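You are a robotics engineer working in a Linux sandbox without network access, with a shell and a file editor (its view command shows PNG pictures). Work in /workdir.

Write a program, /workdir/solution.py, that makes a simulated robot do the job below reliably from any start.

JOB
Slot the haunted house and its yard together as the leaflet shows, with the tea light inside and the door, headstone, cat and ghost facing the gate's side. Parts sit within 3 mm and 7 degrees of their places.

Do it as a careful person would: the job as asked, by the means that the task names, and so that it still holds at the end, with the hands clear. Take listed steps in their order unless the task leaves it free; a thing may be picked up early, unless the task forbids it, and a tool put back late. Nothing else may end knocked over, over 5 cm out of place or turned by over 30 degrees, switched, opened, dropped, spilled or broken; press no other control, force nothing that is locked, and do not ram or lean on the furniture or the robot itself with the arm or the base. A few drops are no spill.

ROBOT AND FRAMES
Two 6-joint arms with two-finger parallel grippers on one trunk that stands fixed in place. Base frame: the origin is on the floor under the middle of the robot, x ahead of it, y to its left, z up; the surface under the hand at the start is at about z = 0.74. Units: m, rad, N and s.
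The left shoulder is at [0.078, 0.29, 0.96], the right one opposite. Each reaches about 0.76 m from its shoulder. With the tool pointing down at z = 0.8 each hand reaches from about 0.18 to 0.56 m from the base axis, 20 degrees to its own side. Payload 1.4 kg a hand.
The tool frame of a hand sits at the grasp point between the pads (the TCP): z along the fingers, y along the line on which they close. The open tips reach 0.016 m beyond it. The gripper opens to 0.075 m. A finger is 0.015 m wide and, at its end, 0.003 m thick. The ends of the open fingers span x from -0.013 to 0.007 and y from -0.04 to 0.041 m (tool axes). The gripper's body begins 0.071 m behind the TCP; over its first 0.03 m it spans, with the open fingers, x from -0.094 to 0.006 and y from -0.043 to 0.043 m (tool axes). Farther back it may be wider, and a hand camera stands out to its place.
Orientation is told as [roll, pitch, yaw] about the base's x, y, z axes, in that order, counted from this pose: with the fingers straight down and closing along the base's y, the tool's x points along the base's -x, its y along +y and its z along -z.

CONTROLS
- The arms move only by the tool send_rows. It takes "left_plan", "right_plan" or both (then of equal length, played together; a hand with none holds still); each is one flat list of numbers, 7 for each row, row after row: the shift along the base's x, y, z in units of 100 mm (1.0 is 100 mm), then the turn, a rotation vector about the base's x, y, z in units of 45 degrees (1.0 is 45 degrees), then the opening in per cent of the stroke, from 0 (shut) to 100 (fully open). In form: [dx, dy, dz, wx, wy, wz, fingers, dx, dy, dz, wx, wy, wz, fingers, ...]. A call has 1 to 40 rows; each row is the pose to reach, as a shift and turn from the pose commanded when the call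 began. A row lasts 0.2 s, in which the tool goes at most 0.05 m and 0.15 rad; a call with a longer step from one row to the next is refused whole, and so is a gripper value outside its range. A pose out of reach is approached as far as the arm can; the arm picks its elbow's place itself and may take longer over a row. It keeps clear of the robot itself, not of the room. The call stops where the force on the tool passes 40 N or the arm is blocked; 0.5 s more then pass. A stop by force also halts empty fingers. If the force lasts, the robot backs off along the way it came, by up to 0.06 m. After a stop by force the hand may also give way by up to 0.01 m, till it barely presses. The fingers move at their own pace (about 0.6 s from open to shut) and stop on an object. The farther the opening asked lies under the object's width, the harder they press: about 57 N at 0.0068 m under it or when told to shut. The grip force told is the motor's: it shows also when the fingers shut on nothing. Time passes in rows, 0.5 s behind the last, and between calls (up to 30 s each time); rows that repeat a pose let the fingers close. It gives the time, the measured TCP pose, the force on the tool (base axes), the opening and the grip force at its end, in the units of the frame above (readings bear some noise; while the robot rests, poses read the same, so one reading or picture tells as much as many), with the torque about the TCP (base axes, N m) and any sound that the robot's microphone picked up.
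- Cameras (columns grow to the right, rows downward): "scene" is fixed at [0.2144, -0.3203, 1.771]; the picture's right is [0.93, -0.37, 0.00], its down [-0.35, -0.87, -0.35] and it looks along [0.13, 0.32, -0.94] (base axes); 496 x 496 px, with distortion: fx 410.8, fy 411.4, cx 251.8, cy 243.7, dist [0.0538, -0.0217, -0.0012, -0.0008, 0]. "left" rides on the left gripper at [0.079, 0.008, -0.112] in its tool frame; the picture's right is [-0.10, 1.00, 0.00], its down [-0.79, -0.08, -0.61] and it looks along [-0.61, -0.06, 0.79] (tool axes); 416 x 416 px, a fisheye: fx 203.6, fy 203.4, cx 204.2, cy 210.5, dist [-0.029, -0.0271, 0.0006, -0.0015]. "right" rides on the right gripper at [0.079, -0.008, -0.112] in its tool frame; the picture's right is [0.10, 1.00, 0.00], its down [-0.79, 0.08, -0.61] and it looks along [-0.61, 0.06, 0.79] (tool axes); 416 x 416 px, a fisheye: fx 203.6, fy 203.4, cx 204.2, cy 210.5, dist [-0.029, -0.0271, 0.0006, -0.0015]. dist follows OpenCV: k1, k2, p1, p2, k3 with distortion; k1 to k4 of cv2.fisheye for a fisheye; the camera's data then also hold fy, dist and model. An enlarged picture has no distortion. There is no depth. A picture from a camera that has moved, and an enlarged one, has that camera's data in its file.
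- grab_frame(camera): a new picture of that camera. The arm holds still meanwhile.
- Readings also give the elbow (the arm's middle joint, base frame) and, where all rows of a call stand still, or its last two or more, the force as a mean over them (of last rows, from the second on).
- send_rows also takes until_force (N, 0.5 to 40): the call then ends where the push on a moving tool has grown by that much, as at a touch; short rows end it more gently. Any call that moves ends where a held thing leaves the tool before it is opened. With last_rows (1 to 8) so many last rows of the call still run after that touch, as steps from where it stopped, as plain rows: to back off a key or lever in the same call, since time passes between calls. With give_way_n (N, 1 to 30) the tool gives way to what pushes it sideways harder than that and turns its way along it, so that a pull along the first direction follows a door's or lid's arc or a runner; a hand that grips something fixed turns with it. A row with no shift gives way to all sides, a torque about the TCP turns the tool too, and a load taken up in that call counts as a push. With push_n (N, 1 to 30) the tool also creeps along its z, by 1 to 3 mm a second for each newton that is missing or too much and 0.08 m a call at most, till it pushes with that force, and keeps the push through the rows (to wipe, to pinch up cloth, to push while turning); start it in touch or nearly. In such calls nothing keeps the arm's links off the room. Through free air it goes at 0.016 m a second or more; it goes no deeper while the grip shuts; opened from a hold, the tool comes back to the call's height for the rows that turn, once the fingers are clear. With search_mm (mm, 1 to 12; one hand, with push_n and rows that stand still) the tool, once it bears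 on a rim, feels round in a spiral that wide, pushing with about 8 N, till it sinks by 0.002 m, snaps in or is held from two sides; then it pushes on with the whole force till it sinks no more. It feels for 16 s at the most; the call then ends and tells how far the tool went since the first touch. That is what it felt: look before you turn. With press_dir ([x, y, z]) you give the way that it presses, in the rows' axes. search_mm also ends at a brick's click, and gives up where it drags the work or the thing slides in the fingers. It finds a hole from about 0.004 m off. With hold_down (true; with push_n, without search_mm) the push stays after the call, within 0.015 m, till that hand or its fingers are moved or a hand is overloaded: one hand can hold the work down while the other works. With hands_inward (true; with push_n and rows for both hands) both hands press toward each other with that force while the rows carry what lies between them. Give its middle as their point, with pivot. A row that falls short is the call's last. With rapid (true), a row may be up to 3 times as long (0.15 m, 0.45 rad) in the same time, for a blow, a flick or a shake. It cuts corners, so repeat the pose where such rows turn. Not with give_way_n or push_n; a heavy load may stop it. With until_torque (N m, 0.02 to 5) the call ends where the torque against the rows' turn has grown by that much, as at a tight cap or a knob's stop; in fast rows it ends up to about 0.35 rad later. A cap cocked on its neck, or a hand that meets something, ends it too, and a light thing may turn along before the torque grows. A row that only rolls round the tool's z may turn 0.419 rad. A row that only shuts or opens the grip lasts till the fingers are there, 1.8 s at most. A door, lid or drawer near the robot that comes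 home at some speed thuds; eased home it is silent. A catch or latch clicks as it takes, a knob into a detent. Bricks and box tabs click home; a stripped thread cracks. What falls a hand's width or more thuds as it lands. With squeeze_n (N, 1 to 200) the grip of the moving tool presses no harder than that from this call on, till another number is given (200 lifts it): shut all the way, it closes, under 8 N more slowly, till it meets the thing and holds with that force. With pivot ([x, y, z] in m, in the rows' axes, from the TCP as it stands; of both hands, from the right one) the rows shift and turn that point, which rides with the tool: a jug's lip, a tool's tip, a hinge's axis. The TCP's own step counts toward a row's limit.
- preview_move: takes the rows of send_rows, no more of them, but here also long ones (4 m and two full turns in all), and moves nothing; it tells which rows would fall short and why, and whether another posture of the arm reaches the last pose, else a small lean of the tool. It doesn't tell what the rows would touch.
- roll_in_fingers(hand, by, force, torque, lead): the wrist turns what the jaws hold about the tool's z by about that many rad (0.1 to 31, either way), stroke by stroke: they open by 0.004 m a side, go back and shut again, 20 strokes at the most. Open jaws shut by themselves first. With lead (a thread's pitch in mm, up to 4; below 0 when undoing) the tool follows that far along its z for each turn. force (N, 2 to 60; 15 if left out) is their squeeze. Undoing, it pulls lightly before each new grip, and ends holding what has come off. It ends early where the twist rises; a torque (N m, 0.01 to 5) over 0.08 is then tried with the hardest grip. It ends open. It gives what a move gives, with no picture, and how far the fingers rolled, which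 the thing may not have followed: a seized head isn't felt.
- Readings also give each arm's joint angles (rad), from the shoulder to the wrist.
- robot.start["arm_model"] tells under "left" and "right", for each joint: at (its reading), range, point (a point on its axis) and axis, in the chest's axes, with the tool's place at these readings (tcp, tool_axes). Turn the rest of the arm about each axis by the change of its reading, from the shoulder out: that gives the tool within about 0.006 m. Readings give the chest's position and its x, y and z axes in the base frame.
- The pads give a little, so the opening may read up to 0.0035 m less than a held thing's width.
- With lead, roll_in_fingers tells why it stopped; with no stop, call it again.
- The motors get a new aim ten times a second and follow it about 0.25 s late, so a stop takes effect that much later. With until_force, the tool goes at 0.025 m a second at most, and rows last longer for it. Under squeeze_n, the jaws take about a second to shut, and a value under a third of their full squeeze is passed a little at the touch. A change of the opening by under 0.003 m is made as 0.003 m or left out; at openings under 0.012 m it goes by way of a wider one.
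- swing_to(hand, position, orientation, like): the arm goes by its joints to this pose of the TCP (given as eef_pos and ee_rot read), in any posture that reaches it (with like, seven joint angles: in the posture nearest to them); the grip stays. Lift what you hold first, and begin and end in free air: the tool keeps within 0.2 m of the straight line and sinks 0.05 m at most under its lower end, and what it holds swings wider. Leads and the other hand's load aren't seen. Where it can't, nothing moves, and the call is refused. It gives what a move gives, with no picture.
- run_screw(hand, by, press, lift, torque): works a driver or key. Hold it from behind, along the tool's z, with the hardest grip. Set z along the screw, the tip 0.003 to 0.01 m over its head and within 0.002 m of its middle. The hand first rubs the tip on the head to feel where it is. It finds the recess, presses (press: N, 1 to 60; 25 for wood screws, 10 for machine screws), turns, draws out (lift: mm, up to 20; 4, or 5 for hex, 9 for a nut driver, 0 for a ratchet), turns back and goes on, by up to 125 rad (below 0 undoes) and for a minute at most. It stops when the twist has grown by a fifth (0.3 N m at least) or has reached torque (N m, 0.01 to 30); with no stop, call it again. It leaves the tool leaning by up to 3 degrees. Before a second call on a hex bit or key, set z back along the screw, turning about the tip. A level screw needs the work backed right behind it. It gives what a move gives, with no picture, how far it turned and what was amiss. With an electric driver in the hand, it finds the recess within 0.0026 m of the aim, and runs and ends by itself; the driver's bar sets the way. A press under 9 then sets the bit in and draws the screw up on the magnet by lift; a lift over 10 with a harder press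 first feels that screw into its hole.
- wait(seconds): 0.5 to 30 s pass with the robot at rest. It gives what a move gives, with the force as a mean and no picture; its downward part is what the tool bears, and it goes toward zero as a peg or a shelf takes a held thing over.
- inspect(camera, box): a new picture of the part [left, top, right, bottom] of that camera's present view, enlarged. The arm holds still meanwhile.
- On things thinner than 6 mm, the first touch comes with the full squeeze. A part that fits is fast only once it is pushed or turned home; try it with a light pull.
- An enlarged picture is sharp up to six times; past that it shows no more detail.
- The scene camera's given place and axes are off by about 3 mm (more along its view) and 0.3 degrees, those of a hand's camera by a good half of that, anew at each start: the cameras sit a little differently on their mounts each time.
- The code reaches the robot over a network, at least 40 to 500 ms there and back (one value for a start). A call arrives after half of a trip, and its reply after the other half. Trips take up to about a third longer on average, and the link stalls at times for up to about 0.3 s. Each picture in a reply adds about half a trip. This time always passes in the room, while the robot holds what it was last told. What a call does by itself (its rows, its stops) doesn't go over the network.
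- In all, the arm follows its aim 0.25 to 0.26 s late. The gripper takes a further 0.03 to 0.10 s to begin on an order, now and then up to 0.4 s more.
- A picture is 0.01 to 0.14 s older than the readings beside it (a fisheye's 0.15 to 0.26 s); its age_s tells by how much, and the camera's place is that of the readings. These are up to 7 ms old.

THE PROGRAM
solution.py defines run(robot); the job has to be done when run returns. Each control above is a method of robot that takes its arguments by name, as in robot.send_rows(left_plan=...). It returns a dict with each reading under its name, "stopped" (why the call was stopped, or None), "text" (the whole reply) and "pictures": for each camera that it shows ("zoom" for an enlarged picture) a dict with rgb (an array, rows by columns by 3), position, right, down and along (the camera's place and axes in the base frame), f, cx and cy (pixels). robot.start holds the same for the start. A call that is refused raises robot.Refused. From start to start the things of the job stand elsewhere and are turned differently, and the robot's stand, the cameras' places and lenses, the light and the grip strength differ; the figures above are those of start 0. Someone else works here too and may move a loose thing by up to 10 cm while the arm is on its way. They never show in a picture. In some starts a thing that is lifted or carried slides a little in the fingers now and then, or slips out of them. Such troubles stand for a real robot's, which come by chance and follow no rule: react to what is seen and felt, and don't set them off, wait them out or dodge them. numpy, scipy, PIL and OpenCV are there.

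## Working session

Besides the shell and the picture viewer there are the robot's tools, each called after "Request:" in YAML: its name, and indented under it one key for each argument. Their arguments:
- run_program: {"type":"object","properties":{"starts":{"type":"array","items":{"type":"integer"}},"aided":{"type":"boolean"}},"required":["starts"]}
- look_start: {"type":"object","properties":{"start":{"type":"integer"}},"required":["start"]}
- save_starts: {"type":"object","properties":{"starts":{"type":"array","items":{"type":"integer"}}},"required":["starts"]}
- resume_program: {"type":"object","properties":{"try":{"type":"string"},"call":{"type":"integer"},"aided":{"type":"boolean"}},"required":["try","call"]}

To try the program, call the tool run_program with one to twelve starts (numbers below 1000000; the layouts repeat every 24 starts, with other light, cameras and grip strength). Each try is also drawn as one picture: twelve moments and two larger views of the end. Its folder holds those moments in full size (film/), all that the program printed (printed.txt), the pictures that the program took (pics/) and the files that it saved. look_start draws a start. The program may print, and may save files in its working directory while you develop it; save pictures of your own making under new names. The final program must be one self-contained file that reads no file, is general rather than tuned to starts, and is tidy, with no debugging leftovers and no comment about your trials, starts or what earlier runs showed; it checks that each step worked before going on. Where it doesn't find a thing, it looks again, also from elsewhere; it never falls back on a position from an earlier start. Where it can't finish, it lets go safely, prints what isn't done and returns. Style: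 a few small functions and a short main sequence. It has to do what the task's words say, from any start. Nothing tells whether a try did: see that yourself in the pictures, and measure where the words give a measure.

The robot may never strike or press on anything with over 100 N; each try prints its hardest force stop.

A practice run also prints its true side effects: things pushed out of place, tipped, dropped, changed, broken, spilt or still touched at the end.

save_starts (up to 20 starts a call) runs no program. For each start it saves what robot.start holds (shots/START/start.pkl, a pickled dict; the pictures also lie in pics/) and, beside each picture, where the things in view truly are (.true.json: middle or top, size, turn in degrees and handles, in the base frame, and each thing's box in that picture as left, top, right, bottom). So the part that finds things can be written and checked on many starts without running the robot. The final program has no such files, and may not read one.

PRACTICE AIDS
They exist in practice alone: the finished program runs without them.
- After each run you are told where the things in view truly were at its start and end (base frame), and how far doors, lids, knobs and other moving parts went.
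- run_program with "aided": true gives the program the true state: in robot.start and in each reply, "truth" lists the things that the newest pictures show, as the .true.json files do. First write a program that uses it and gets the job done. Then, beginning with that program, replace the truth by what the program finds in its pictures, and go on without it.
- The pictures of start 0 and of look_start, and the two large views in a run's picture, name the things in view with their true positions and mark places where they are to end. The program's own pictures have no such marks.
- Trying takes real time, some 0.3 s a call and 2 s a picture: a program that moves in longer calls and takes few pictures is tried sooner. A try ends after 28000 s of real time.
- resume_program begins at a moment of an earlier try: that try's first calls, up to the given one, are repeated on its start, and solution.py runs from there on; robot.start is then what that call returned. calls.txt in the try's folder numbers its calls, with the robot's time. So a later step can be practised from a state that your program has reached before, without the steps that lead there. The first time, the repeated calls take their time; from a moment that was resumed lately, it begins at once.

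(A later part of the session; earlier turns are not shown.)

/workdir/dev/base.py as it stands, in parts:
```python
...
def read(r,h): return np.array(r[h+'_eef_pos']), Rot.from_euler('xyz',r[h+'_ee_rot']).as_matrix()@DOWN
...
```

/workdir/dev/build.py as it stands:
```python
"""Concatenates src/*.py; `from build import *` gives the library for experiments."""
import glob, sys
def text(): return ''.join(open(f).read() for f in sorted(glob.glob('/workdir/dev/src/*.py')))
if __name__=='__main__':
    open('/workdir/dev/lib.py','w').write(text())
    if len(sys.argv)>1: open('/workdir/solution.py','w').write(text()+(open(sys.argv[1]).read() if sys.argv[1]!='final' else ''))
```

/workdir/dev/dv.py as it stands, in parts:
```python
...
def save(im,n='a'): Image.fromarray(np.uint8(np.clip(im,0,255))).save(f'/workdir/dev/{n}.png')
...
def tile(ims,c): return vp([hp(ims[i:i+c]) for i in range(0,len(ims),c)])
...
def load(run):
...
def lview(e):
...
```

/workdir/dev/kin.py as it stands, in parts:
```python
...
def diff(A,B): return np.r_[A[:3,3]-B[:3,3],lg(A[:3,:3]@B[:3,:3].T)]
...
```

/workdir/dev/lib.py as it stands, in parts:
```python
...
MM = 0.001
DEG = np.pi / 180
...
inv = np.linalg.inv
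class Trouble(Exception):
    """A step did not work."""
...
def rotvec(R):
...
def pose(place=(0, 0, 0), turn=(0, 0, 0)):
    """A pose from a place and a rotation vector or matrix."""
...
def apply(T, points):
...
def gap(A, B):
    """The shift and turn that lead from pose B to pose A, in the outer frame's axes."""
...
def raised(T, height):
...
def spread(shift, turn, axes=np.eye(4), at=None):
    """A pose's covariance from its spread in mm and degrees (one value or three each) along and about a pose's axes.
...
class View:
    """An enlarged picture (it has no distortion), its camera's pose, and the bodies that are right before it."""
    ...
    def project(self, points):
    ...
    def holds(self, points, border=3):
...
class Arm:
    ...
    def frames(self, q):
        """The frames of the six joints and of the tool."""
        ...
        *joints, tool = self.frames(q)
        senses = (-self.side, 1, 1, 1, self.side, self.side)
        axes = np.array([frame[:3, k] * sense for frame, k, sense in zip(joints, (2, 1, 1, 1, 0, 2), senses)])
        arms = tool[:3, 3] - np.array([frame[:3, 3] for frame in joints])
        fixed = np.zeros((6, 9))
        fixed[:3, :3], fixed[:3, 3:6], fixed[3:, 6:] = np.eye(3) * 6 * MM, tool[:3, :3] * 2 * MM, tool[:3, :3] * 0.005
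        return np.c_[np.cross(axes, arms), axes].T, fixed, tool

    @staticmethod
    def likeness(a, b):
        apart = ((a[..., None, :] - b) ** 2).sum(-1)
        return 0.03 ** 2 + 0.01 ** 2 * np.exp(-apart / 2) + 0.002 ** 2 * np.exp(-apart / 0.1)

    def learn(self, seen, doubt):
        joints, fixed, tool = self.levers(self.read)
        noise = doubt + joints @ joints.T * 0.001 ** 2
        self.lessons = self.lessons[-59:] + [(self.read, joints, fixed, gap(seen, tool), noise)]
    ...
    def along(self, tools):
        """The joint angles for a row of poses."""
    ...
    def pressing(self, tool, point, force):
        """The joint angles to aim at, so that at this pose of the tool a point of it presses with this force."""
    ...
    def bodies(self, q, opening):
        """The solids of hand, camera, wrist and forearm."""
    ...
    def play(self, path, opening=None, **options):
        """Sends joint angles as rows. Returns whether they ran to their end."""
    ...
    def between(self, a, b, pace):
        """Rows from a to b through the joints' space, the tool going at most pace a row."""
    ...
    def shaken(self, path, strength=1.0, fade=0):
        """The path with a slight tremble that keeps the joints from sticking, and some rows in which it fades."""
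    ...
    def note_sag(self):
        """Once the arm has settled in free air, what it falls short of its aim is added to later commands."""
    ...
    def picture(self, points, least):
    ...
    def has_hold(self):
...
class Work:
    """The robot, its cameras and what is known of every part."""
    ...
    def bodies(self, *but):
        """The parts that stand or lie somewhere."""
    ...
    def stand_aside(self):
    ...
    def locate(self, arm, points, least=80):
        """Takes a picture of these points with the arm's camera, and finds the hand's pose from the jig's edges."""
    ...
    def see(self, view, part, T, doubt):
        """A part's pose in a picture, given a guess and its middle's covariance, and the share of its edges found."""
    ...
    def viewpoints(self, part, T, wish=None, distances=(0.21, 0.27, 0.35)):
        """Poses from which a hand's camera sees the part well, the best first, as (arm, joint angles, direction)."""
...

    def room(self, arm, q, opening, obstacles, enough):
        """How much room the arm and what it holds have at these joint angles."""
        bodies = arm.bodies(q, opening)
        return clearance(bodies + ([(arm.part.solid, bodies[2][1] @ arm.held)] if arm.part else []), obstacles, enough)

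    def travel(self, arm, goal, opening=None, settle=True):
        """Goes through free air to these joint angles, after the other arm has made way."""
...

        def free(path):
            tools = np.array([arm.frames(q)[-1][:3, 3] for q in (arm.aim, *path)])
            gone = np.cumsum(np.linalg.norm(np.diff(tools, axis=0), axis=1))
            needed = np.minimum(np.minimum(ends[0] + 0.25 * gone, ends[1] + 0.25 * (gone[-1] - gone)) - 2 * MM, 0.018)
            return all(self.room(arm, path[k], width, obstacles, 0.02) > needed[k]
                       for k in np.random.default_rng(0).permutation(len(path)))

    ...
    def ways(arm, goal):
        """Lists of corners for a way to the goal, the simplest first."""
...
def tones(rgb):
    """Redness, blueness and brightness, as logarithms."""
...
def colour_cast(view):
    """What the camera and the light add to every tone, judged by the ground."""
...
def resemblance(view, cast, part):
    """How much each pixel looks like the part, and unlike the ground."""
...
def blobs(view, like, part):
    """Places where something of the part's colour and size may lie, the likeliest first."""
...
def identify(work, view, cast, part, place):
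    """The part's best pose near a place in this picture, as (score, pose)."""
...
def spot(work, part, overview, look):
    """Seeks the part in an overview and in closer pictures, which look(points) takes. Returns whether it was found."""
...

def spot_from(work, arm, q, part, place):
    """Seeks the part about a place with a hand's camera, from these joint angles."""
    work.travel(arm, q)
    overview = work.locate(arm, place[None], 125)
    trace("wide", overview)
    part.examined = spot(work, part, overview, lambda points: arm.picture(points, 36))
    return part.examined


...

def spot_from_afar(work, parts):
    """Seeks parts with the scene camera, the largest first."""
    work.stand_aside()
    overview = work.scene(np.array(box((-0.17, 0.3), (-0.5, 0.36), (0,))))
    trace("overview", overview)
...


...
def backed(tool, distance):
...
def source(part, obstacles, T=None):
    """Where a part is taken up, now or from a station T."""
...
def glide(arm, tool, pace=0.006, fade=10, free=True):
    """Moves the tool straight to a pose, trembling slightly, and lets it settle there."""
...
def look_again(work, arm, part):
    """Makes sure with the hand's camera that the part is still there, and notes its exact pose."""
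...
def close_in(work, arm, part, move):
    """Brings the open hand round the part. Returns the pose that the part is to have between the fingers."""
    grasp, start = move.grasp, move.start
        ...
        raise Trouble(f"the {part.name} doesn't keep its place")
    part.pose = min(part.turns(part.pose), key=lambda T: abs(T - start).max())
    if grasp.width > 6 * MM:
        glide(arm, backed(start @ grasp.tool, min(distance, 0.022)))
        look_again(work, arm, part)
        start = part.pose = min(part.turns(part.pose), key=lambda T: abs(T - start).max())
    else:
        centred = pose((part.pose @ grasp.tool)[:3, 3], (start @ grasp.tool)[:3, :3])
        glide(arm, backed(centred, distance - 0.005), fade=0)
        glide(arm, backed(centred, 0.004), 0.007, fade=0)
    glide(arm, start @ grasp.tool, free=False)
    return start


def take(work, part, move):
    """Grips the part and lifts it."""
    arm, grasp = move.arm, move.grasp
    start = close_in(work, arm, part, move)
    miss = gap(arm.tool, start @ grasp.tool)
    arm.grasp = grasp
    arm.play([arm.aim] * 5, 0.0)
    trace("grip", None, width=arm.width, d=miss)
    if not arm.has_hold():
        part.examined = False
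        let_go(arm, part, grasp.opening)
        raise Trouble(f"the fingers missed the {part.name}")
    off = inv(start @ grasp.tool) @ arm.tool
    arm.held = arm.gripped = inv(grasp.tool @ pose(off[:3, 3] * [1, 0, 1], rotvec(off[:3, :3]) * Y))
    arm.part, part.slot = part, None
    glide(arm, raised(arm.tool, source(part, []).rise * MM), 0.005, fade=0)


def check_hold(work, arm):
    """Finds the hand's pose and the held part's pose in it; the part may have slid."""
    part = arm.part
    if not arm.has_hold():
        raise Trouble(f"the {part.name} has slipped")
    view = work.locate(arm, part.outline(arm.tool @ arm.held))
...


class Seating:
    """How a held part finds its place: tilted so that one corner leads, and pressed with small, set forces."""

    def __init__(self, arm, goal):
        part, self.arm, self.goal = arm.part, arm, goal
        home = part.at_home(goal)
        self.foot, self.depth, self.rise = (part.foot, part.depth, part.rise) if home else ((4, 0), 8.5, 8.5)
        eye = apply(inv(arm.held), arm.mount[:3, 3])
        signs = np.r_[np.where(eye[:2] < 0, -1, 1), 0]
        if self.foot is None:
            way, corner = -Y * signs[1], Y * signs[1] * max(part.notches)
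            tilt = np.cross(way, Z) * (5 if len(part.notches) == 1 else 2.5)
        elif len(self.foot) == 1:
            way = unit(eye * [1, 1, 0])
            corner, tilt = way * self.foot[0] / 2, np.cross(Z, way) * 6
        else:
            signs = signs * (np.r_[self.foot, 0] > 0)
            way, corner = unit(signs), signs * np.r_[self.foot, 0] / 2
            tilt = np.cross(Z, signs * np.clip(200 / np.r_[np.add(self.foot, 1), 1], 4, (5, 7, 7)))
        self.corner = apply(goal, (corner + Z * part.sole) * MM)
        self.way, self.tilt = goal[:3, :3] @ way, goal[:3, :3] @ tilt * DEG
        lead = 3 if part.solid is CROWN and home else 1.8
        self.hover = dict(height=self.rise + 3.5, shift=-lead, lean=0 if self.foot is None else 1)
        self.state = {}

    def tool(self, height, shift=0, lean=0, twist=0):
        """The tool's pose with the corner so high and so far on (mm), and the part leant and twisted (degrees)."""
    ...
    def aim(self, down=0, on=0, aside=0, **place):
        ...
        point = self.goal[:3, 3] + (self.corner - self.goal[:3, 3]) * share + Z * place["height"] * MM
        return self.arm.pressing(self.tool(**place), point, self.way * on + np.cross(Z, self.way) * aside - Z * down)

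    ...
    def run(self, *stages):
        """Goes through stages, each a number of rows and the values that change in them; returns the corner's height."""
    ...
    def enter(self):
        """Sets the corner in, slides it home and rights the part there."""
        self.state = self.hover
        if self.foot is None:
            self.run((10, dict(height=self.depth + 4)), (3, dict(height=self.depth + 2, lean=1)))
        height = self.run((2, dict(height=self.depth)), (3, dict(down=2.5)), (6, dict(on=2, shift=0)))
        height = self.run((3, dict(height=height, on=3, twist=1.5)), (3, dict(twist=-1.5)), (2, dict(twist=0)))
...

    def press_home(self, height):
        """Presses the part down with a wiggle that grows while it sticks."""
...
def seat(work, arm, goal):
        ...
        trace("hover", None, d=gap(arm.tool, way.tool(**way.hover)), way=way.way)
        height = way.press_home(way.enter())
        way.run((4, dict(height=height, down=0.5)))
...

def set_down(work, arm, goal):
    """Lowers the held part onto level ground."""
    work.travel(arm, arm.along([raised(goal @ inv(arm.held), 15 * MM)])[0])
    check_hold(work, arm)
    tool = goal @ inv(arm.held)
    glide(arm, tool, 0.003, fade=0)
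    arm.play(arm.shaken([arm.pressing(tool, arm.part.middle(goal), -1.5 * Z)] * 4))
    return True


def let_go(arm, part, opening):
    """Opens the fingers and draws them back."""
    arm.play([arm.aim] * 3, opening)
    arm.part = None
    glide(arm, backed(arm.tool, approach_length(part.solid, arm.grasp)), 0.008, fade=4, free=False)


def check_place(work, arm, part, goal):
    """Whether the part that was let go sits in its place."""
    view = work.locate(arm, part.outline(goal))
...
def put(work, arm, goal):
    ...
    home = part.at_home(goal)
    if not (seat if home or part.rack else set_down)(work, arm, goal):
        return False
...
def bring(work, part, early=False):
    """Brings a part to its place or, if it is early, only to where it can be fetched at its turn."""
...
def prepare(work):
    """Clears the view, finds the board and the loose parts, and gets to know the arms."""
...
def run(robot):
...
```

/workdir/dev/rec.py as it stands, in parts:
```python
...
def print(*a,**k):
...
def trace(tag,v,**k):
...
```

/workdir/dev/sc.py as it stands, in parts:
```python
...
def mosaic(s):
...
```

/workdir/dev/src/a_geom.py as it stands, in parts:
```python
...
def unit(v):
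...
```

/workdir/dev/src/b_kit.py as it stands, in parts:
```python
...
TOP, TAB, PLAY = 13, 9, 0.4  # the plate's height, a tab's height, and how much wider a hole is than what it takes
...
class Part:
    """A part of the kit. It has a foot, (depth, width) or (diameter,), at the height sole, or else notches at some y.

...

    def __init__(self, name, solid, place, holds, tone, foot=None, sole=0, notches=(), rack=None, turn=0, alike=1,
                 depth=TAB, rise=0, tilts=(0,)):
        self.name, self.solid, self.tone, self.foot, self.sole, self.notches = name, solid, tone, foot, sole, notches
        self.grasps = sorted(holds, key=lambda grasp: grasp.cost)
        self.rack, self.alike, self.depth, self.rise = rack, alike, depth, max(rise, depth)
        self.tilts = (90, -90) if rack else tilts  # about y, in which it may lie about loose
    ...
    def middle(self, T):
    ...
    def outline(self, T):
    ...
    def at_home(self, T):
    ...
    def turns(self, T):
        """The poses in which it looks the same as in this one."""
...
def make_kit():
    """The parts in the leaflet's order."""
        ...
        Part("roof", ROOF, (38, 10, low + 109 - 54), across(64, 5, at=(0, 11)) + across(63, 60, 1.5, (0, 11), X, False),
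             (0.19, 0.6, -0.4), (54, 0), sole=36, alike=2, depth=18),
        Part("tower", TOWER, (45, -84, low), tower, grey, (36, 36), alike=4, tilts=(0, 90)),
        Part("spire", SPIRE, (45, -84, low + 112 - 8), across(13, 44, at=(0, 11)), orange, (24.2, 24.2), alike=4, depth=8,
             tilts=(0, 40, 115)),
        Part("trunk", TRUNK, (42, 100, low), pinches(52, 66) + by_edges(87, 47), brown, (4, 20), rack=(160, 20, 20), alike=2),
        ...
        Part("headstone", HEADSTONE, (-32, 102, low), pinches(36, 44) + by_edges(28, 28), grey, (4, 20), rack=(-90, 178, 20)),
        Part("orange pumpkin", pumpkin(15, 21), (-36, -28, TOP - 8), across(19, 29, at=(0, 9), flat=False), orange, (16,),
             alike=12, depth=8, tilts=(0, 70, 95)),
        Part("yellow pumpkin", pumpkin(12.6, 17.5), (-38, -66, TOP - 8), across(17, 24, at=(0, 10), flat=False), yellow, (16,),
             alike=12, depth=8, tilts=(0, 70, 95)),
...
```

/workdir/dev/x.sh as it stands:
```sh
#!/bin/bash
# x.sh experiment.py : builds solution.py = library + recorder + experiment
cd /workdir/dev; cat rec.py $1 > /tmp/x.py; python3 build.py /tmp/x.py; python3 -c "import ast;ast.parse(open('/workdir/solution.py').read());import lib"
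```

View /workdir/dev/a.png

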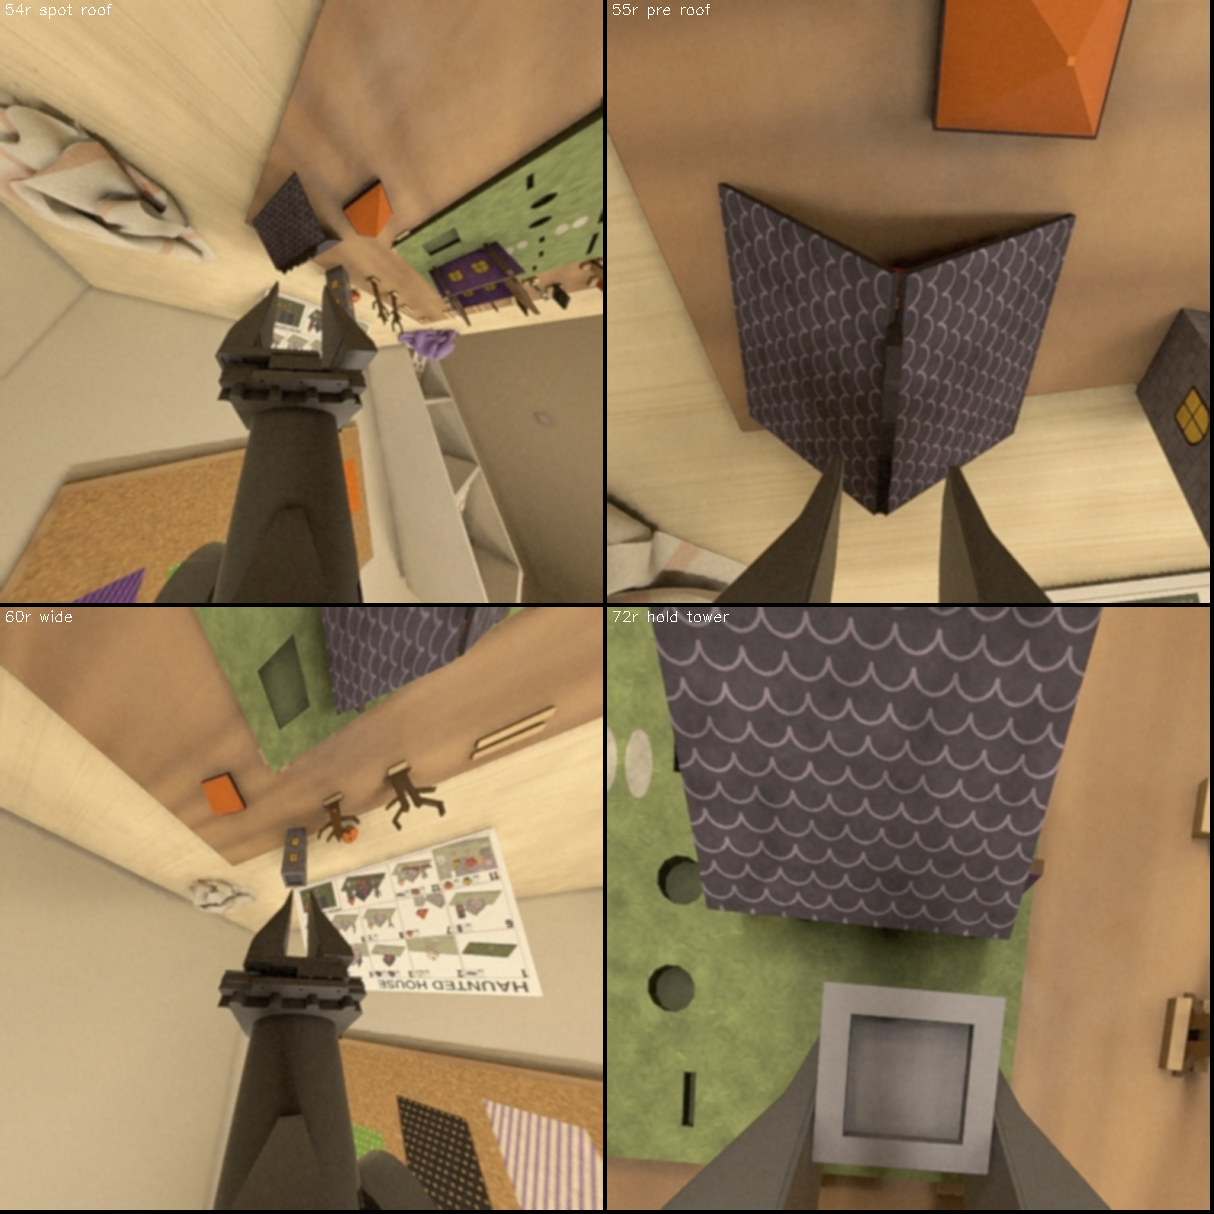

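```bash
cd /workdir/dev; cat > t2.py <<'E'
from dv import *
ims=[]
for r in ['019_0','019_8']+[f'018_{s}' for s in (2,3,4,5,7,11,13,14,17,18)]:
    L=load(r)
    for nm in('orange pumpkin','yellow pumpkin'):
        c=[(e.get('score',0),i) for i,e in enumerate(L) if e['tag']=='spot' and e.get('part')==nm and e.get('T') is not None]
        if not c: print(r,nm,'none');continue
        s,i=max(c);e=L[i];v=lview(e);m=e['T']@np.r_[0,0,.018,1];px=v.project(m[None,:3])[0]
        rad=.03*v.focal/np.linalg.norm(m[:3]-v.camera[:3,3])
        M=np.array([[100/rad,0,100-px[0]*100/rad],[0,100/rad,100-px[1]*100/rad]])
        im=np.uint8(np.clip(cv2.warpAffine(v.rgb,M,(200,200),flags=cv2.INTER_CUBIC),0,255))
        cv2.putText(im,f"{r} {s:.2f} t{np.degrees(np.arccos(e['T'][2,2])):.0f}",(2,12),0,.42,(0,0,255),1);cv2.putText(im,f"{m[0]*1e3:.0f},{m[1]*1e3:.0f}",(2,195),0,.42,(0,0,255),1);ims.append(im)
save(tile(ims,6))
E
timeout 200 python3 t2.py; cat ../shots/8/pics/*scene.true.json | python3 -c "
import json,sys
d=json.load(sys.stdin)
for t in (d if isinstance(d,list) else d.get('things',d)): print(str(t)[:220])" | head -24
```

```text
018_2 orange pumpkin none
018_2 yellow pumpkin none
018_3 orange pumpkin none
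018_3 yellow pumpkin none
018_4 orange pumpkin none
018_4 yellow pumpkin none
018_5 orange pumpkin none
018_5 yellow pumpkin none
018_7 orange pumpkin none
018_7 yellow pumpkin none
018_11 orange pumpkin none
018_11 yellow pumpkin none
018_13 orange pumpkin none
018_13 yellow pumpkin none
018_14 orange pumpkin none
018_14 yellow pumpkin none
018_17 orange pumpkin none
018_17 yellow pumpkin none
018_18 orange pumpkin none
018_18 yellow pumpkin none
{'name': 'door wall', 'centre': [0.568, 0.253, 0.802], 'size': [0.096, 0.004, 0.109], 'yaw': -90.0, 'tilt': 3, 'foot_top_z': [0.748, 0.857], 'box': [128, 287, 154, 345]}
{'name': 'stone gable wall', 'centre': [0.568, 0.115, 0.802], 'size': [0.096, 0.004, 0.109], 'yaw': -90.0, 'tilt': 3, 'foot_top_z': [0.748, 0.857], 'box': [157, 244, 179, 298]}
{'name': 'window wall', 'centre': [0.5, 0.253, 0.777], 'size': [0.08, 0.004, 0.058], 'yaw': -90.0, 'tilt': 0, 'foot_top_z': [0.748, 0.806], 'box': [166, 300, 184, 352]}
{'name': 'window wall', 'centre': [0.442, 0.253, 0.777], 'size': [0.08, 0.004, 0.058], 'yaw': -90.0, 'tilt': 0, 'foot_top_z': [0.748, 0.806], 'box': [195, 306, 212, 357]}
{'name': 'gabled roof', 'centre': [0.53, -0.27, 0.784], 'size': [0.112, 0.086, 0.073], 'yaw': -90.0, 'tilt': 0, 'foot_top_z': [0.748, 0.821]}
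{'name': 'square tower', 'centre': [0.611, -0.238, 0.796], 'size': [0.036, 0.036, 0.112], 'yaw': -89.0, 'tilt': 0, 'foot_top_z': [0.74, 0.852], 'box': [191, 159, 209, 205]}
{'name': 'tower spire', 'centre': [0.451, -0.184, 0.779], 'size': [0.044, 0.044, 0.062], 'yaw': 180.0, 'tilt': 0, 'foot_top_z': [0.748, 0.81]}
{'name': 'battery tea light', 'centre': [0.42, -0.3, 0.767], 'size': [0.036, 0.036, 0.038], 'yaw': -90.0, 'tilt': 0, 'foot_top_z': [0.748, 0.786], 'box': [272, 186, 286, 199]}
{'name': 'tree trunk', 'centre': [0.552, 0.005, 0.798], 'size': [0.05, 0.004, 0.101], 'yaw': -90.0, 'tilt': 3, 'foot_top_z': [0.748, 0.849], 'box': [185, 215, 196, 259]}
{'name': 'tree top', 'centre': [0.55, -0.08, 0.8], 'size': [0.055, 0.004, 0.104], 'yaw': -90.0, 'tilt': 0, 'foot_top_z': [0.748, 0.852], 'box': [199, 199, 208, 240]}
{'name': 'picket fence', 'centre': [0.38, 0.253, 0.768], 'size': [0.084, 0.004, 0.04], 'yaw': -90.0, 'tilt': 0, 'foot_top_z': [0.748, 0.788], 'box': [228, 319, 243, 361]}
{'name': 'picket fence', 'centre': [0.332, 0.253, 0.768], 'size': [0.084, 0.004, 0.04], 'yaw': -90.0, 'tilt': 0, 'foot_top_z': [0.748, 0.788], 'box': [254, 323, 268, 365]}
{'name': 'yard gate', 'centre': [0.285, 0.253, 0.775], 'size': [0.048, 0.004, 0.054], 'yaw': -90.0, 'tilt': 0, 'foot_top_z': [0.748, 0.802], 'box': [282, 332, 290, 365]}
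{'name': 'round headstone', 'centre': [0.3, 0.163, 0.77], 'size': [0.028, 0.004, 0.045], 'yaw': -90.0, 'tilt': 0, 'foot_top_z': [0.748, 0.793], 'box': [286, 304, 290, 326]}
{'name': 'grave cross', 'centre': [0.36, 0.163, 0.773], 'size': [0.028, 0.004, 0.051], 'yaw': -90.0, 'tilt': 0, 'foot_top_z': [0.748, 0.799], 'box': [256, 297, 261, 321]}
{'name': 'little ghost', 'centre': [0.48, 0.163, 0.773], 'size': [0.038, 0.004, 0.049], 'yaw': -90.0, 'tilt': 0, 'foot_top_z': [0.748, 0.797], 'box': [196, 288, 204, 311]}
```

View /workdir/dev/a.png

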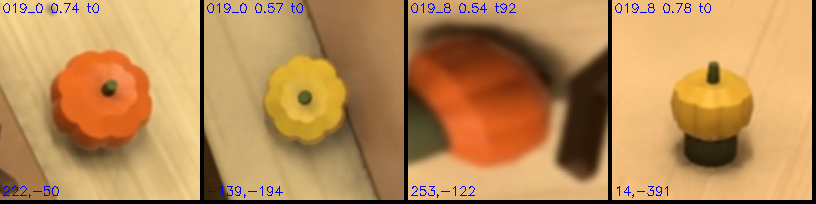

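```bash
cd /workdir/dev; cat > t2.py <<'E'
from dv import *
L=load('018_2');print([(e['tag'],round(e['f'])) for e in L]);print(L[0].keys())
E
timeout 200 python3 t2.py; ls ../runs/018_start2/pics | head -30; cat tf.py | head -40
```

```text
[('tile', 1216), ('tile', 1216), ('tile', 1215), ('tile', 1215)]
dict_keys(['tag', 'rgb', 'f', 'cx', 'cy', 'camera', 'stand'])
000_left.json
000_left.png
000_right.json
000_right.png
000_scene.json
000_scene.png
003_zoom.json
003_zoom.png
004_zoom.json
004_zoom.png
005_zoom.json
005_zoom.png
007_zoom.json
007_zoom.png
008_zoom.json
008_zoom.png
009_zoom.json
009_zoom.png
from sc import *
import lib,json
class Fake(Work):
    def __init__(s,p,cam,S): s.p,s.camera=p,cam;s.parts=make_kit();s.arms=[];s.S=S
    def screens(s,*b): return s.bodies(*b)+[(PLATFORM,s.S)]
    def scene(s,pts,least=45):
        v=View(s.p,s.camera);px=v.project(pts);half=np.clip(np.ptp(px,axis=0).max()/2+16,least*2.1,500);mid=np.clip((px.min(0)+px.max(0))/2,0,1000);k=min(248/half,1.3);n=int(2*k*half)
        M=np.array([[k,0,n/2-k*mid[0]],[0,k,n/2-k*mid[1]]]);im=cv2.warpAffine(s.p['rgb'],M,(n,n),flags=cv2.INTER_CUBIC)
        return View(dict(rgb=im,f=s.p['f']*k,cx=k*s.p['cx']+M[0,2],cy=k*s.p['cy']+M[1,2]),s.camera)
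last={}
def tr(tag,v,**k): last['v']=v;last['s']=last.get('s','')+f" {k['score']:.2f}"
lib.trace=tr
if __name__=='__main__':
  ims=[]
  for s in [int(a) for a in sys.argv[1:]] or STARTS:
    p,cam,S=mosaic(s);w=Fake(p,cam,S);ov=w.scene(GROUND[::289,::599].reshape(-1,3))
    t=json.load(open(glob.glob(f'/workdir/shots/{s}/**/*scene*.true.json',recursive=True)[0]));t=t if isinstance(t,list) else t.get('things',t)
    for part in sorted([p for p in w.parts if p.pose is None],key=lambda p:-p.solid.radius):
        t0=time.time();last['s']='';ok=spot(w,part,ov,w.scene);o=f"{s} {part.name:15} {ok} {last['s']} {time.time()-t0:.1f}s"
        if ok:
            c=apply(part.pose,part.solid.middle);tt=[x for x in t if x['name'].endswith(part.name)]
            o+=f" tilt {np.degrees(np.arccos(min(1,part.pose[2,2]))):.0f} low {apply(part.pose,part.solid.corners)[:,2].min()/MM:.1f}"
            o+=f" err {np.round((c-apply(S,np.array(tt[0]['centre']))-(0,0,0))/MM-(np.mean([apply(np.eye(4),make_kit()[3].solid.middle)+(.110,.268,0)],0)-apply(S,np.array(max([x['centre'] for x in t if x['name']=='window wall']))))/MM,1)} {tt[0]['tilt']}" if tt else f" {np.round(c/MM)}"
            v=w.scene(apply(part.pose,part.solid.corners),20);ims.append(cv2.resize(show(v,[(part.solid,part.pose)],sc=2),(150,150),interpolation=cv2.INTER_AREA))
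        else: ims.append(np.zeros((150,150,3),np.uint8))
        print(o)
  save(tile(ims,12))
```

```bash
cd /workdir/dev; cat sc.py | head -30; cat > t2.py <<'E'
from sc import *
ims=[]
for s in (2,3,4,5,7,11,13,14,17,18):
    p,cam,S=mosaic(s);v=View(p,cam);sh=tones(v.rgb)-colour_cast(v)
    for part in make_kit()[14:16]:
        like=resemblance(v,colour_cast(v),part)
        pl=list(blobs(v,like,part))[:2]
        for m in pl:
            px=v.project(m[None])[0];k=2.6
            M=np.array([[k,0,60-px[0]*k],[0,k,60-px[1]*k]])
            im=np.uint8(np.clip(cv2.warpAffine(np.float32(p['rgb']),M,(120,120),flags=cv2.INTER_CUBIC),0,255))
            cv2.putText(im,f"{s}: {m[0]*1e3:.0f},{m[1]*1e3:.0f}",(2,12),0,.4,(0,0,255),1);ims.append(im)
save(tile(ims,8))
E
timeout 200 python3 t2.py
```

```text
from dv import *
STARTS=[2,3,4,5,7,11,13,14,17,18]
def mosaic(s):
    L=pickle.load(open(f'/workdir/runs/018_start{s}/log.pkl','rb'));f=L[0]['f']
    ox=max(e['cx']*f/e['f'] for e in L);oy=max(e['cy']*f/e['f'] for e in L);n=1100;im=np.zeros((n,n,3),np.uint8)
    for e in L:
        k=f/e['f'];M=np.array([[k,0,ox-k*e['cx']],[0,k,oy-k*e['cy']]]);w=cv2.warpAffine(e['rgb'],M,(n,n),flags=cv2.INTER_CUBIC,borderMode=cv2.BORDER_REPLICATE)
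        m=cv2.warpAffine(np.ones(e['rgb'].shape[:2],np.uint8),M,(n,n),flags=cv2.INTER_NEAREST)>0;im[m]=w[m]
    return dict(rgb=im,f=f,cx=ox,cy=oy),L[0]['camera'],L[0]['stand']
if __name__=='__main__':
    save(tile([cv2.resize(mosaic(s)[0]['rgb'][:990,:990],None,fx=.6,fy=.6,interpolation=cv2.INTER_AREA) for s in STARTS if s!=13],3))
```

View /workdir/dev/a.png

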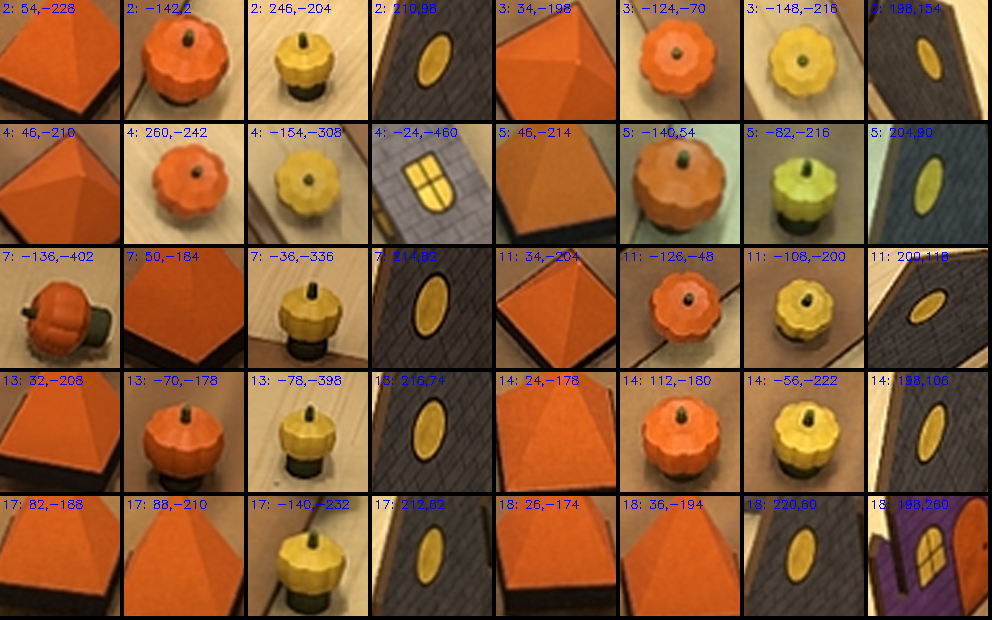

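```bash
cd /workdir/dev; cat > t2.py <<'E'
from dv import *
L=load('019_8');ims=[]
m=np.array([.246,-.121,.006])
for i,e in enumerate(L):
    v=lview(e);px=v.project(m[None])[0];d=np.linalg.norm(m-v.camera[:3,3]);rad=.035*v.focal/d
    if not v.holds(m[None],20)[0] or rad<40: continue
    M=np.array([[100/rad,0,100-px[0]*100/rad],[0,100/rad,100-px[1]*100/rad]])
    im=np.uint8(np.clip(cv2.warpAffine(v.rgb,M,(200,200),flags=cv2.INTER_CUBIC),0,255))
    cv2.putText(im,f"{i} {np.round(unit(m-v.camera[:3,3]),1)}",(2,12),0,.42,(0,0,255),1);ims.append(im)
print(len(ims));save(tile(ims[:18],6))
E
timeout 200 python3 t2.py
```

```text
12
```

View /workdir/dev/a.png

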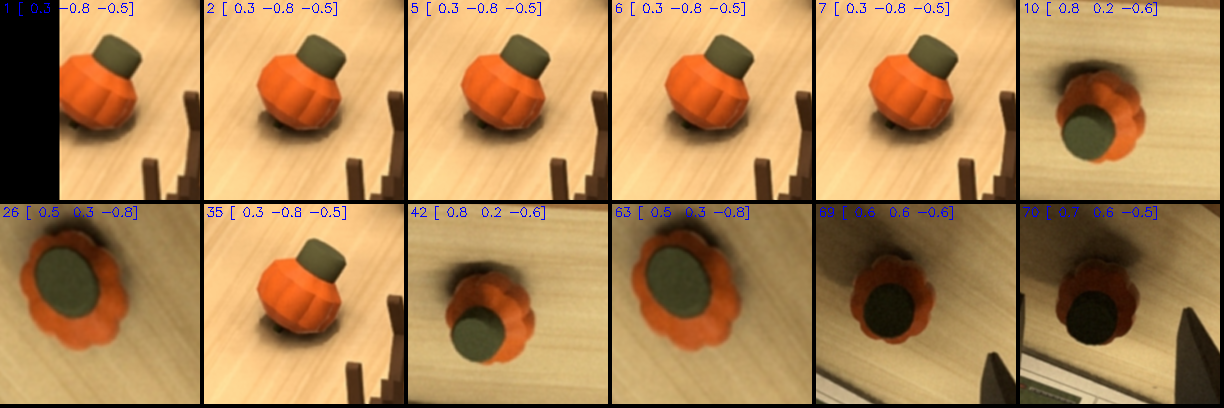

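```bash
cd /workdir/dev; cp -r src src_019; python3 - <<'E'
import re
def sub(f,a,b,n=1):
    s=open(f).read(); assert s.count(a)>=1,(f,a); open(f,'w').write(s.replace(a,b) if n==0 else s.replace(a,b,n))
k='src/b_kit.py'
sub(k,"depth=TAB, rise=0, tilts=(0,)):","depth=TAB, rise=0, tilts=(0,), squeeze=20):")
sub(k,"self.rack, self.alike, self.depth, self.rise = rack, alike, depth, max(rise, depth)","self.rack, self.alike, self.depth, self.rise, self.squeeze = rack, alike, depth, max(rise, depth), squeeze")
sub(k,"tilts=(0, 40, 115)),","tilts=(0, 40, 115), squeeze=6),")
sub(k,"tilts=(0, 70, 95)),","tilts=(0, 67, 92, 140), squeeze=12),",0)
sub(k,"(0.19, 0.6, -0.4), (54, 0), sole=36, alike=2, depth=18),","(0.19, 0.6, -0.4), alike=2, depth=18),")
sub(k,"foot=None, sole=0, notches=()","foot=None, notches=()")
sub(k,"self.name, self.solid, self.tone, self.foot, self.sole, self.notches = name, solid, tone, foot, sole, notches","self.name, self.solid, self.tone, self.foot, self.notches = name, solid, tone, foot, notches")
sub(k,"It has a foot, (depth, width) or (diameter,), at the height sole, or else notches at some y.","It may have a foot, (depth, width) or (diameter,), or notches at some y.")

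w='src/e_world.py'
s=open(w).read()
a=s.index("        def free(path):");b=s.index("    @staticmethod")
s=s[:a]+'''        def free(path, most):
            tools = np.array([arm.frames(q)[-1][:3, 3] for q in (arm.aim, *path)])
            gone = np.cumsum(np.linalg.norm(np.diff(tools, axis=0), axis=1))
            needed = np.minimum(np.minimum(ends[0] + 0.25 * gone, ends[1] + 0.25 * (gone[-1] - gone)) - 2 * MM, most)
            return all(self.room(arm, path[k], width, obstacles, 0.02) > needed[k]
                       for k in np.random.default_rng(0).permutation(len(path)))

        for most, corners in itertools.product((0.018, 0.009, 0.004), self.ways(arm, goal)):
            legs = list(zip([arm.aim, *corners], [*corners, goal]))
            if free([q for leg in legs for q in arm.between(*leg, 0.015)], most):
                path = [q for leg in legs for q in [*arm.between(*leg, 0.042), leg[1]]]
                if not arm.play(path + (arm.shaken([goal], fade=10) if settle else []), opening):
                    raise Trouble("the arm was stopped on its way")
                return arm.note_sag() if settle else None
        raise Trouble("there is no free way")

'''+s[b:]
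open(w,'w').write(s)

h='src/h_build.py'
s=open(h).read()
a=s.index("    part.pose = min(part.turns(part.pose), key=lambda T: abs(T - start).max())\n    if grasp.width");b=s.index("def check_hold")
s=s[:a]+'''    part.pose = min(part.turns(part.pose), key=lambda T: abs(T - start).max())
    try:
        if grasp.width > 6 * MM:
            glide(arm, backed(start @ grasp.tool, min(distance, 0.022)))
            look_again(work, arm, part)
            start = part.pose = min(part.turns(part.pose), key=lambda T: abs(T - start).max())
        else:
            centred = pose((part.pose @ grasp.tool)[:3, 3], (start @ grasp.tool)[:3, :3])
            glide(arm, backed(centred, distance - 0.005), fade=0)
            glide(arm, backed(centred, 0.004), 0.007, fade=0)
        glide(arm, start @ grasp.tool, free=False)
    except Trouble:
        glide(arm, before, fade=0)
        raise
    return start


def take(work, part, move):
    """Grips the part and lifts it."""
    arm, grasp = move.arm, move.grasp
    start = close_in(work, arm, part, move)
    miss = gap(arm.tool, start @ grasp.tool)
    arm.grasp = grasp
    arm.play([arm.aim] * 10, 0.0, squeeze_n=part.squeeze if grasp.width > 6 * MM else 200)
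    trace("grip", None, width=arm.width / MM + np.zeros(1), d=miss)
    if not arm.has_hold():
        part.examined = False
        let_go(arm, part, grasp.opening)
        raise Trouble(f"the fingers missed the {part.name}")
    off = inv(start @ grasp.tool) @ arm.tool
    arm.held = arm.gripped = inv(grasp.tool @ pose(off[:3, 3] * [1, 0, 1], rotvec(off[:3, :3]) * Y))
    arm.part, part.slot = part, None
    glide(arm, raised(arm.tool, source(part, []).rise * MM), 0.005, fade=0)


'''+s[b:]
a=s.index("class Seating");b=s.index("    def tool(self, height")
s=s[:a]+'''class Seating:
    """How a held part finds its place: tilted so that one corner leads, and pressed with small, set forces."""

    def __init__(self, arm, goal):
        part, self.arm, self.goal = arm.part, arm, goal
        home = part.at_home(goal)
        self.foot, self.depth, self.rise = (part.foot, part.depth, part.rise) if home else ((4, 0), 8.5, 8.5)
        self.firm = 1 if goal[2, 3] < 2 * TOP * MM else 0.4  # what stands high yields to less
        eye = apply(inv(arm.held), arm.mount[:3, 3])
        signs = np.r_[np.where(eye[:2] < 0, -1, 1), 0]
        if self.foot is None:
            way, corner = -Y * signs[1], Y * signs[1] * max(part.notches)
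            tilt = np.cross(way, Z) * 8
        elif len(self.foot) == 1:
            way = unit(eye * [1, 1, 0])
            corner, tilt = way * self.foot[0] / 2, np.cross(Z, way) * 6
        else:
            signs = signs * (np.r_[self.foot, 0] > 0)
            way, corner = unit(signs), signs * np.r_[self.foot, 0] / 2
            tilt = np.cross(Z, signs * np.clip(200 / np.r_[np.add(self.foot, 1), 1], 4, (5, 7, 7)))
        self.corner = apply(goal, corner * MM)
        self.way, self.tilt = goal[:3, :3] @ way, goal[:3, :3] @ tilt * DEG
        self.hover = dict(height=self.rise + 3.5, shift=-1.8 if self.foot else -2.5, lean=1 if self.foot else 0)
        self.state = {}

'''+s[b:]
s=s.replace('''point, self.way * on + np.cross(Z, self.way) * aside - Z * down)''','''point, (self.way * on + np.cross(Z, self.way) * aside) * self.firm - Z * down)''')
s=s.replace('''        self.state = self.hover
        if self.foot is None:
            self.run((10, dict(height=self.depth + 4)), (3, dict(height=self.depth + 2, lean=1)))
        height = self.run((2,''','''        height = self.run((2,''')
s=s.replace('''    def press_home(self, height):''','''    def hook(self):
        """Sweeps a notched part slowly to and fro till it sinks. It is tilted at first, so that one notch catches."""
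        self.run((12, dict(height=self.depth + 4)), (5, dict(height=self.depth + 2, lean=1)))
        height = self.run((2, dict(height=self.depth)), (2, dict(down=1.5)))
        on, sense, lean = 0, 1, 1
        for _ in range(22):
            on += 0.4 * sense
            height = self.run((5, dict(height=height, on=on, lean=lean)))
            if apply(self.arm.tool @ self.arm.held @ inv(self.goal), 2 * self.goal[:3, 3] - self.corner)[2] \\
                    < self.corner[2] + (self.depth - 7) * MM:
                break
            if sense * self.off() @ self.way > 3.5 or sense * on > 2.2:
                sense, lean = -sense, 0.3
        return self.run((4, dict(height=height, on=0, lean=0, shift=0)))

    def press_home(self, height):''')
s=s.replace('''        height = way.press_home(way.enter())''','''        way.state = way.hover
        height = way.press_home(way.enter() if way.foot else way.hook())''')
a=s.index("def set_down");b=s.index("def let_go")
s=s[:a]+'''def set_down(work, arm, goal):
    """Lowers the held part straight onto what is to bear it. Returns whether it got there."""
    part = arm.part
    work.travel(arm, arm.along([raised(goal @ inv(arm.held), (part.depth + 8) * MM)])[0])
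    for height in (part.depth + 3, 3, 2) if part.at_home(goal) else (3,):
        check_hold(work, arm)
        trace("lower", None, d=gap(arm.tool @ arm.held, goal))
        glide(arm, raised(goal @ inv(arm.held), height * MM), 0.003, free=height > 3)
    arm.play(arm.shaken([arm.pressing(goal @ inv(arm.held), part.middle(goal), -Z)] * 4))
    check_hold(work, arm)
    trace("end", None, d=gap(arm.tool @ arm.held, goal))
    return gap(arm.tool @ arm.held, goal)[2] < 6 * MM


'''+s[b:]
a=s.index("def check_place");b=s.index("def put")
s=s[:a]+'''def check_place(work, arm, part):
    """Whether the part sits in its place, as the hand's camera sees it from here or else from other sides."""
    doubt = spread((0.4 if part.foot or part.notches else 5, 0.4, 2.5), (0.8, 1.5, 0.8), part.place, part.middle(part.place))
    elsewhere = work.sides(part, part.place)
    while arm:
        view = work.locate(arm, part.outline(part.place))
        seen, found = work.see(view, part, part.place, doubt)
        off = (part.middle(seen) - part.middle(part.place)) / MM
        trace("after", view, part=part.name, T=seen, found=found, d=gap(seen, part.place))
        part.done = found > 0.42 and (abs(off) < (1.8, 1.8, 2.5)).all()
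        part.pose, part.examined = part.place if part.done else seen, found > 0.6
        if part.done or (part.examined and off[2] > -2.5):
            return
        arm = next(elsewhere, None)


'''+s[b:]
s=s.replace('''    if not (seat if home or part.rack else set_down)(work, arm, goal):''','''    if not (seat if part.rack or (home and part.foot) else set_down)(work, arm, goal):''')
s=s.replace("check_place(work, arm, part, goal)\n    return True","check_place(work, arm, part)\n    return True")
open(h,'w').write(s)

sub(w,'''    def room(self, arm, q''','''    def sides(self, part, T):
        """Brings a hand's camera to the best view of a part and then to one from another side; yields the arm."""
        tried = []
        for arm, q, way in self.viewpoints(part, T):
            if all(way @ other < 0.85 for other in tried):
                self.travel(arm, q)
                yield arm
                tried.append(way)
                if len(tried) == 2:
                    return

    def room(self, arm, q''')
f='src/f_find.py'
s=open(f).read()
a=s.index("def spot_from(");b=s.index("def spot_from_afar")
s=s[:a]+'''def spot_with(work, arm, part, place):
    """Seeks the part about a place with a hand's camera."""
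    overview = work.locate(arm, place[None], 125)
    trace("wide", overview)
    part.examined = spot(work, part, overview, lambda points: arm.picture(points, 36))
    return part.examined


def examine(work, part):
    """Looks from near at a part that was seen from afar, and from another side if need be."""
    if not any(spot_with(work, arm, part, part.middle(part.pose)) for arm in work.sides(part, part.pose)):
        part.pose = None
        raise Trouble(f"the {part.name} is not where it seemed to be")


'''+s[b:]
s=s.replace("                spot_from(work, arm, q, part, place)","                work.travel(arm, q)\n                spot_with(work, arm, part, place)")
open(f,'w').write(s)
E
cat > go.py <<'E'
def _run(robot):
    work = Work(robot)
    prepare(work)
    for k, part in enumerate(work.parts):
        for later in work.parts[k + 1:]:
            bring(work, later, early=True)
        bring(work, part)
        if not part.done:
            print('GIVE UP',part.name); work.parts.remove(part); part.done=True; work.parts.insert(k,part); part.place=part.pose if part.pose is not None else part.place
    work.stand_aside()
E
./x.sh go.py; cat > t3.py <<'E'
from dv import *
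import lib
L=load('019_8');m=np.array([.246,-.121,.006]);ims=[]
class Wk(Work):
    def __init__(s): s.parts=make_kit();s.arms=[]
    def screens(s,*b): return s.bodies(*b)
w=Wk();p=w.parts[14]
for i in (2,10,26,42,63,69,70):
    e=L[i];v=lview(e);t=time.time()
    try: cast=colour_cast(lview(L[max(j for j in range(i+1) if L[j]['tag'] in('wide','overview'))]))
    except Exception as x: print(x);continue
    sc,T=identify(w,v,cast,p,m);print(i,e['tag'],round(sc,2),T[:3,2],p.middle(T)/MM,round(time.time()-t,1))
E
timeout 100 python3 t3.py
```

```text
2 spot 0.68 [ 0.475  0.377 -0.795] [ 249.309 -126.637    6.643] 0.3
10 spot 0.63 [ 0.401  0.477 -0.782] [ 255.498 -126.132    6.239] 0.3
26 spot 0.56 [ 0.47   0.41  -0.782] [ 249.982 -126.69     6.224] 0.3
42 spot 0.57 [ 0.477  0.425 -0.77 ] [ 253.39  -126.114    6.928] 0.3
63 spot 0.52 [ 0.469  0.396 -0.79 ] [ 250.7   -126.278    4.907] 0.3Traceback (most recent call last):
  File "/workdir/dev/t3.py", line 12, in <module>
    sc,T=identify(w,v,cast,p,m);print(i,e['tag'],round(sc,2),T[:3,2],p.middle(T)/MM,round(time.time()-t,1))
                                                             ~^^^^^^
TypeError: 'NoneType' object is not subscriptable
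```

```bash
cd /workdir/dev; echo 'watchdog(1150)' >> go.py; ./x.sh go.py
```

```text
(no output)
```

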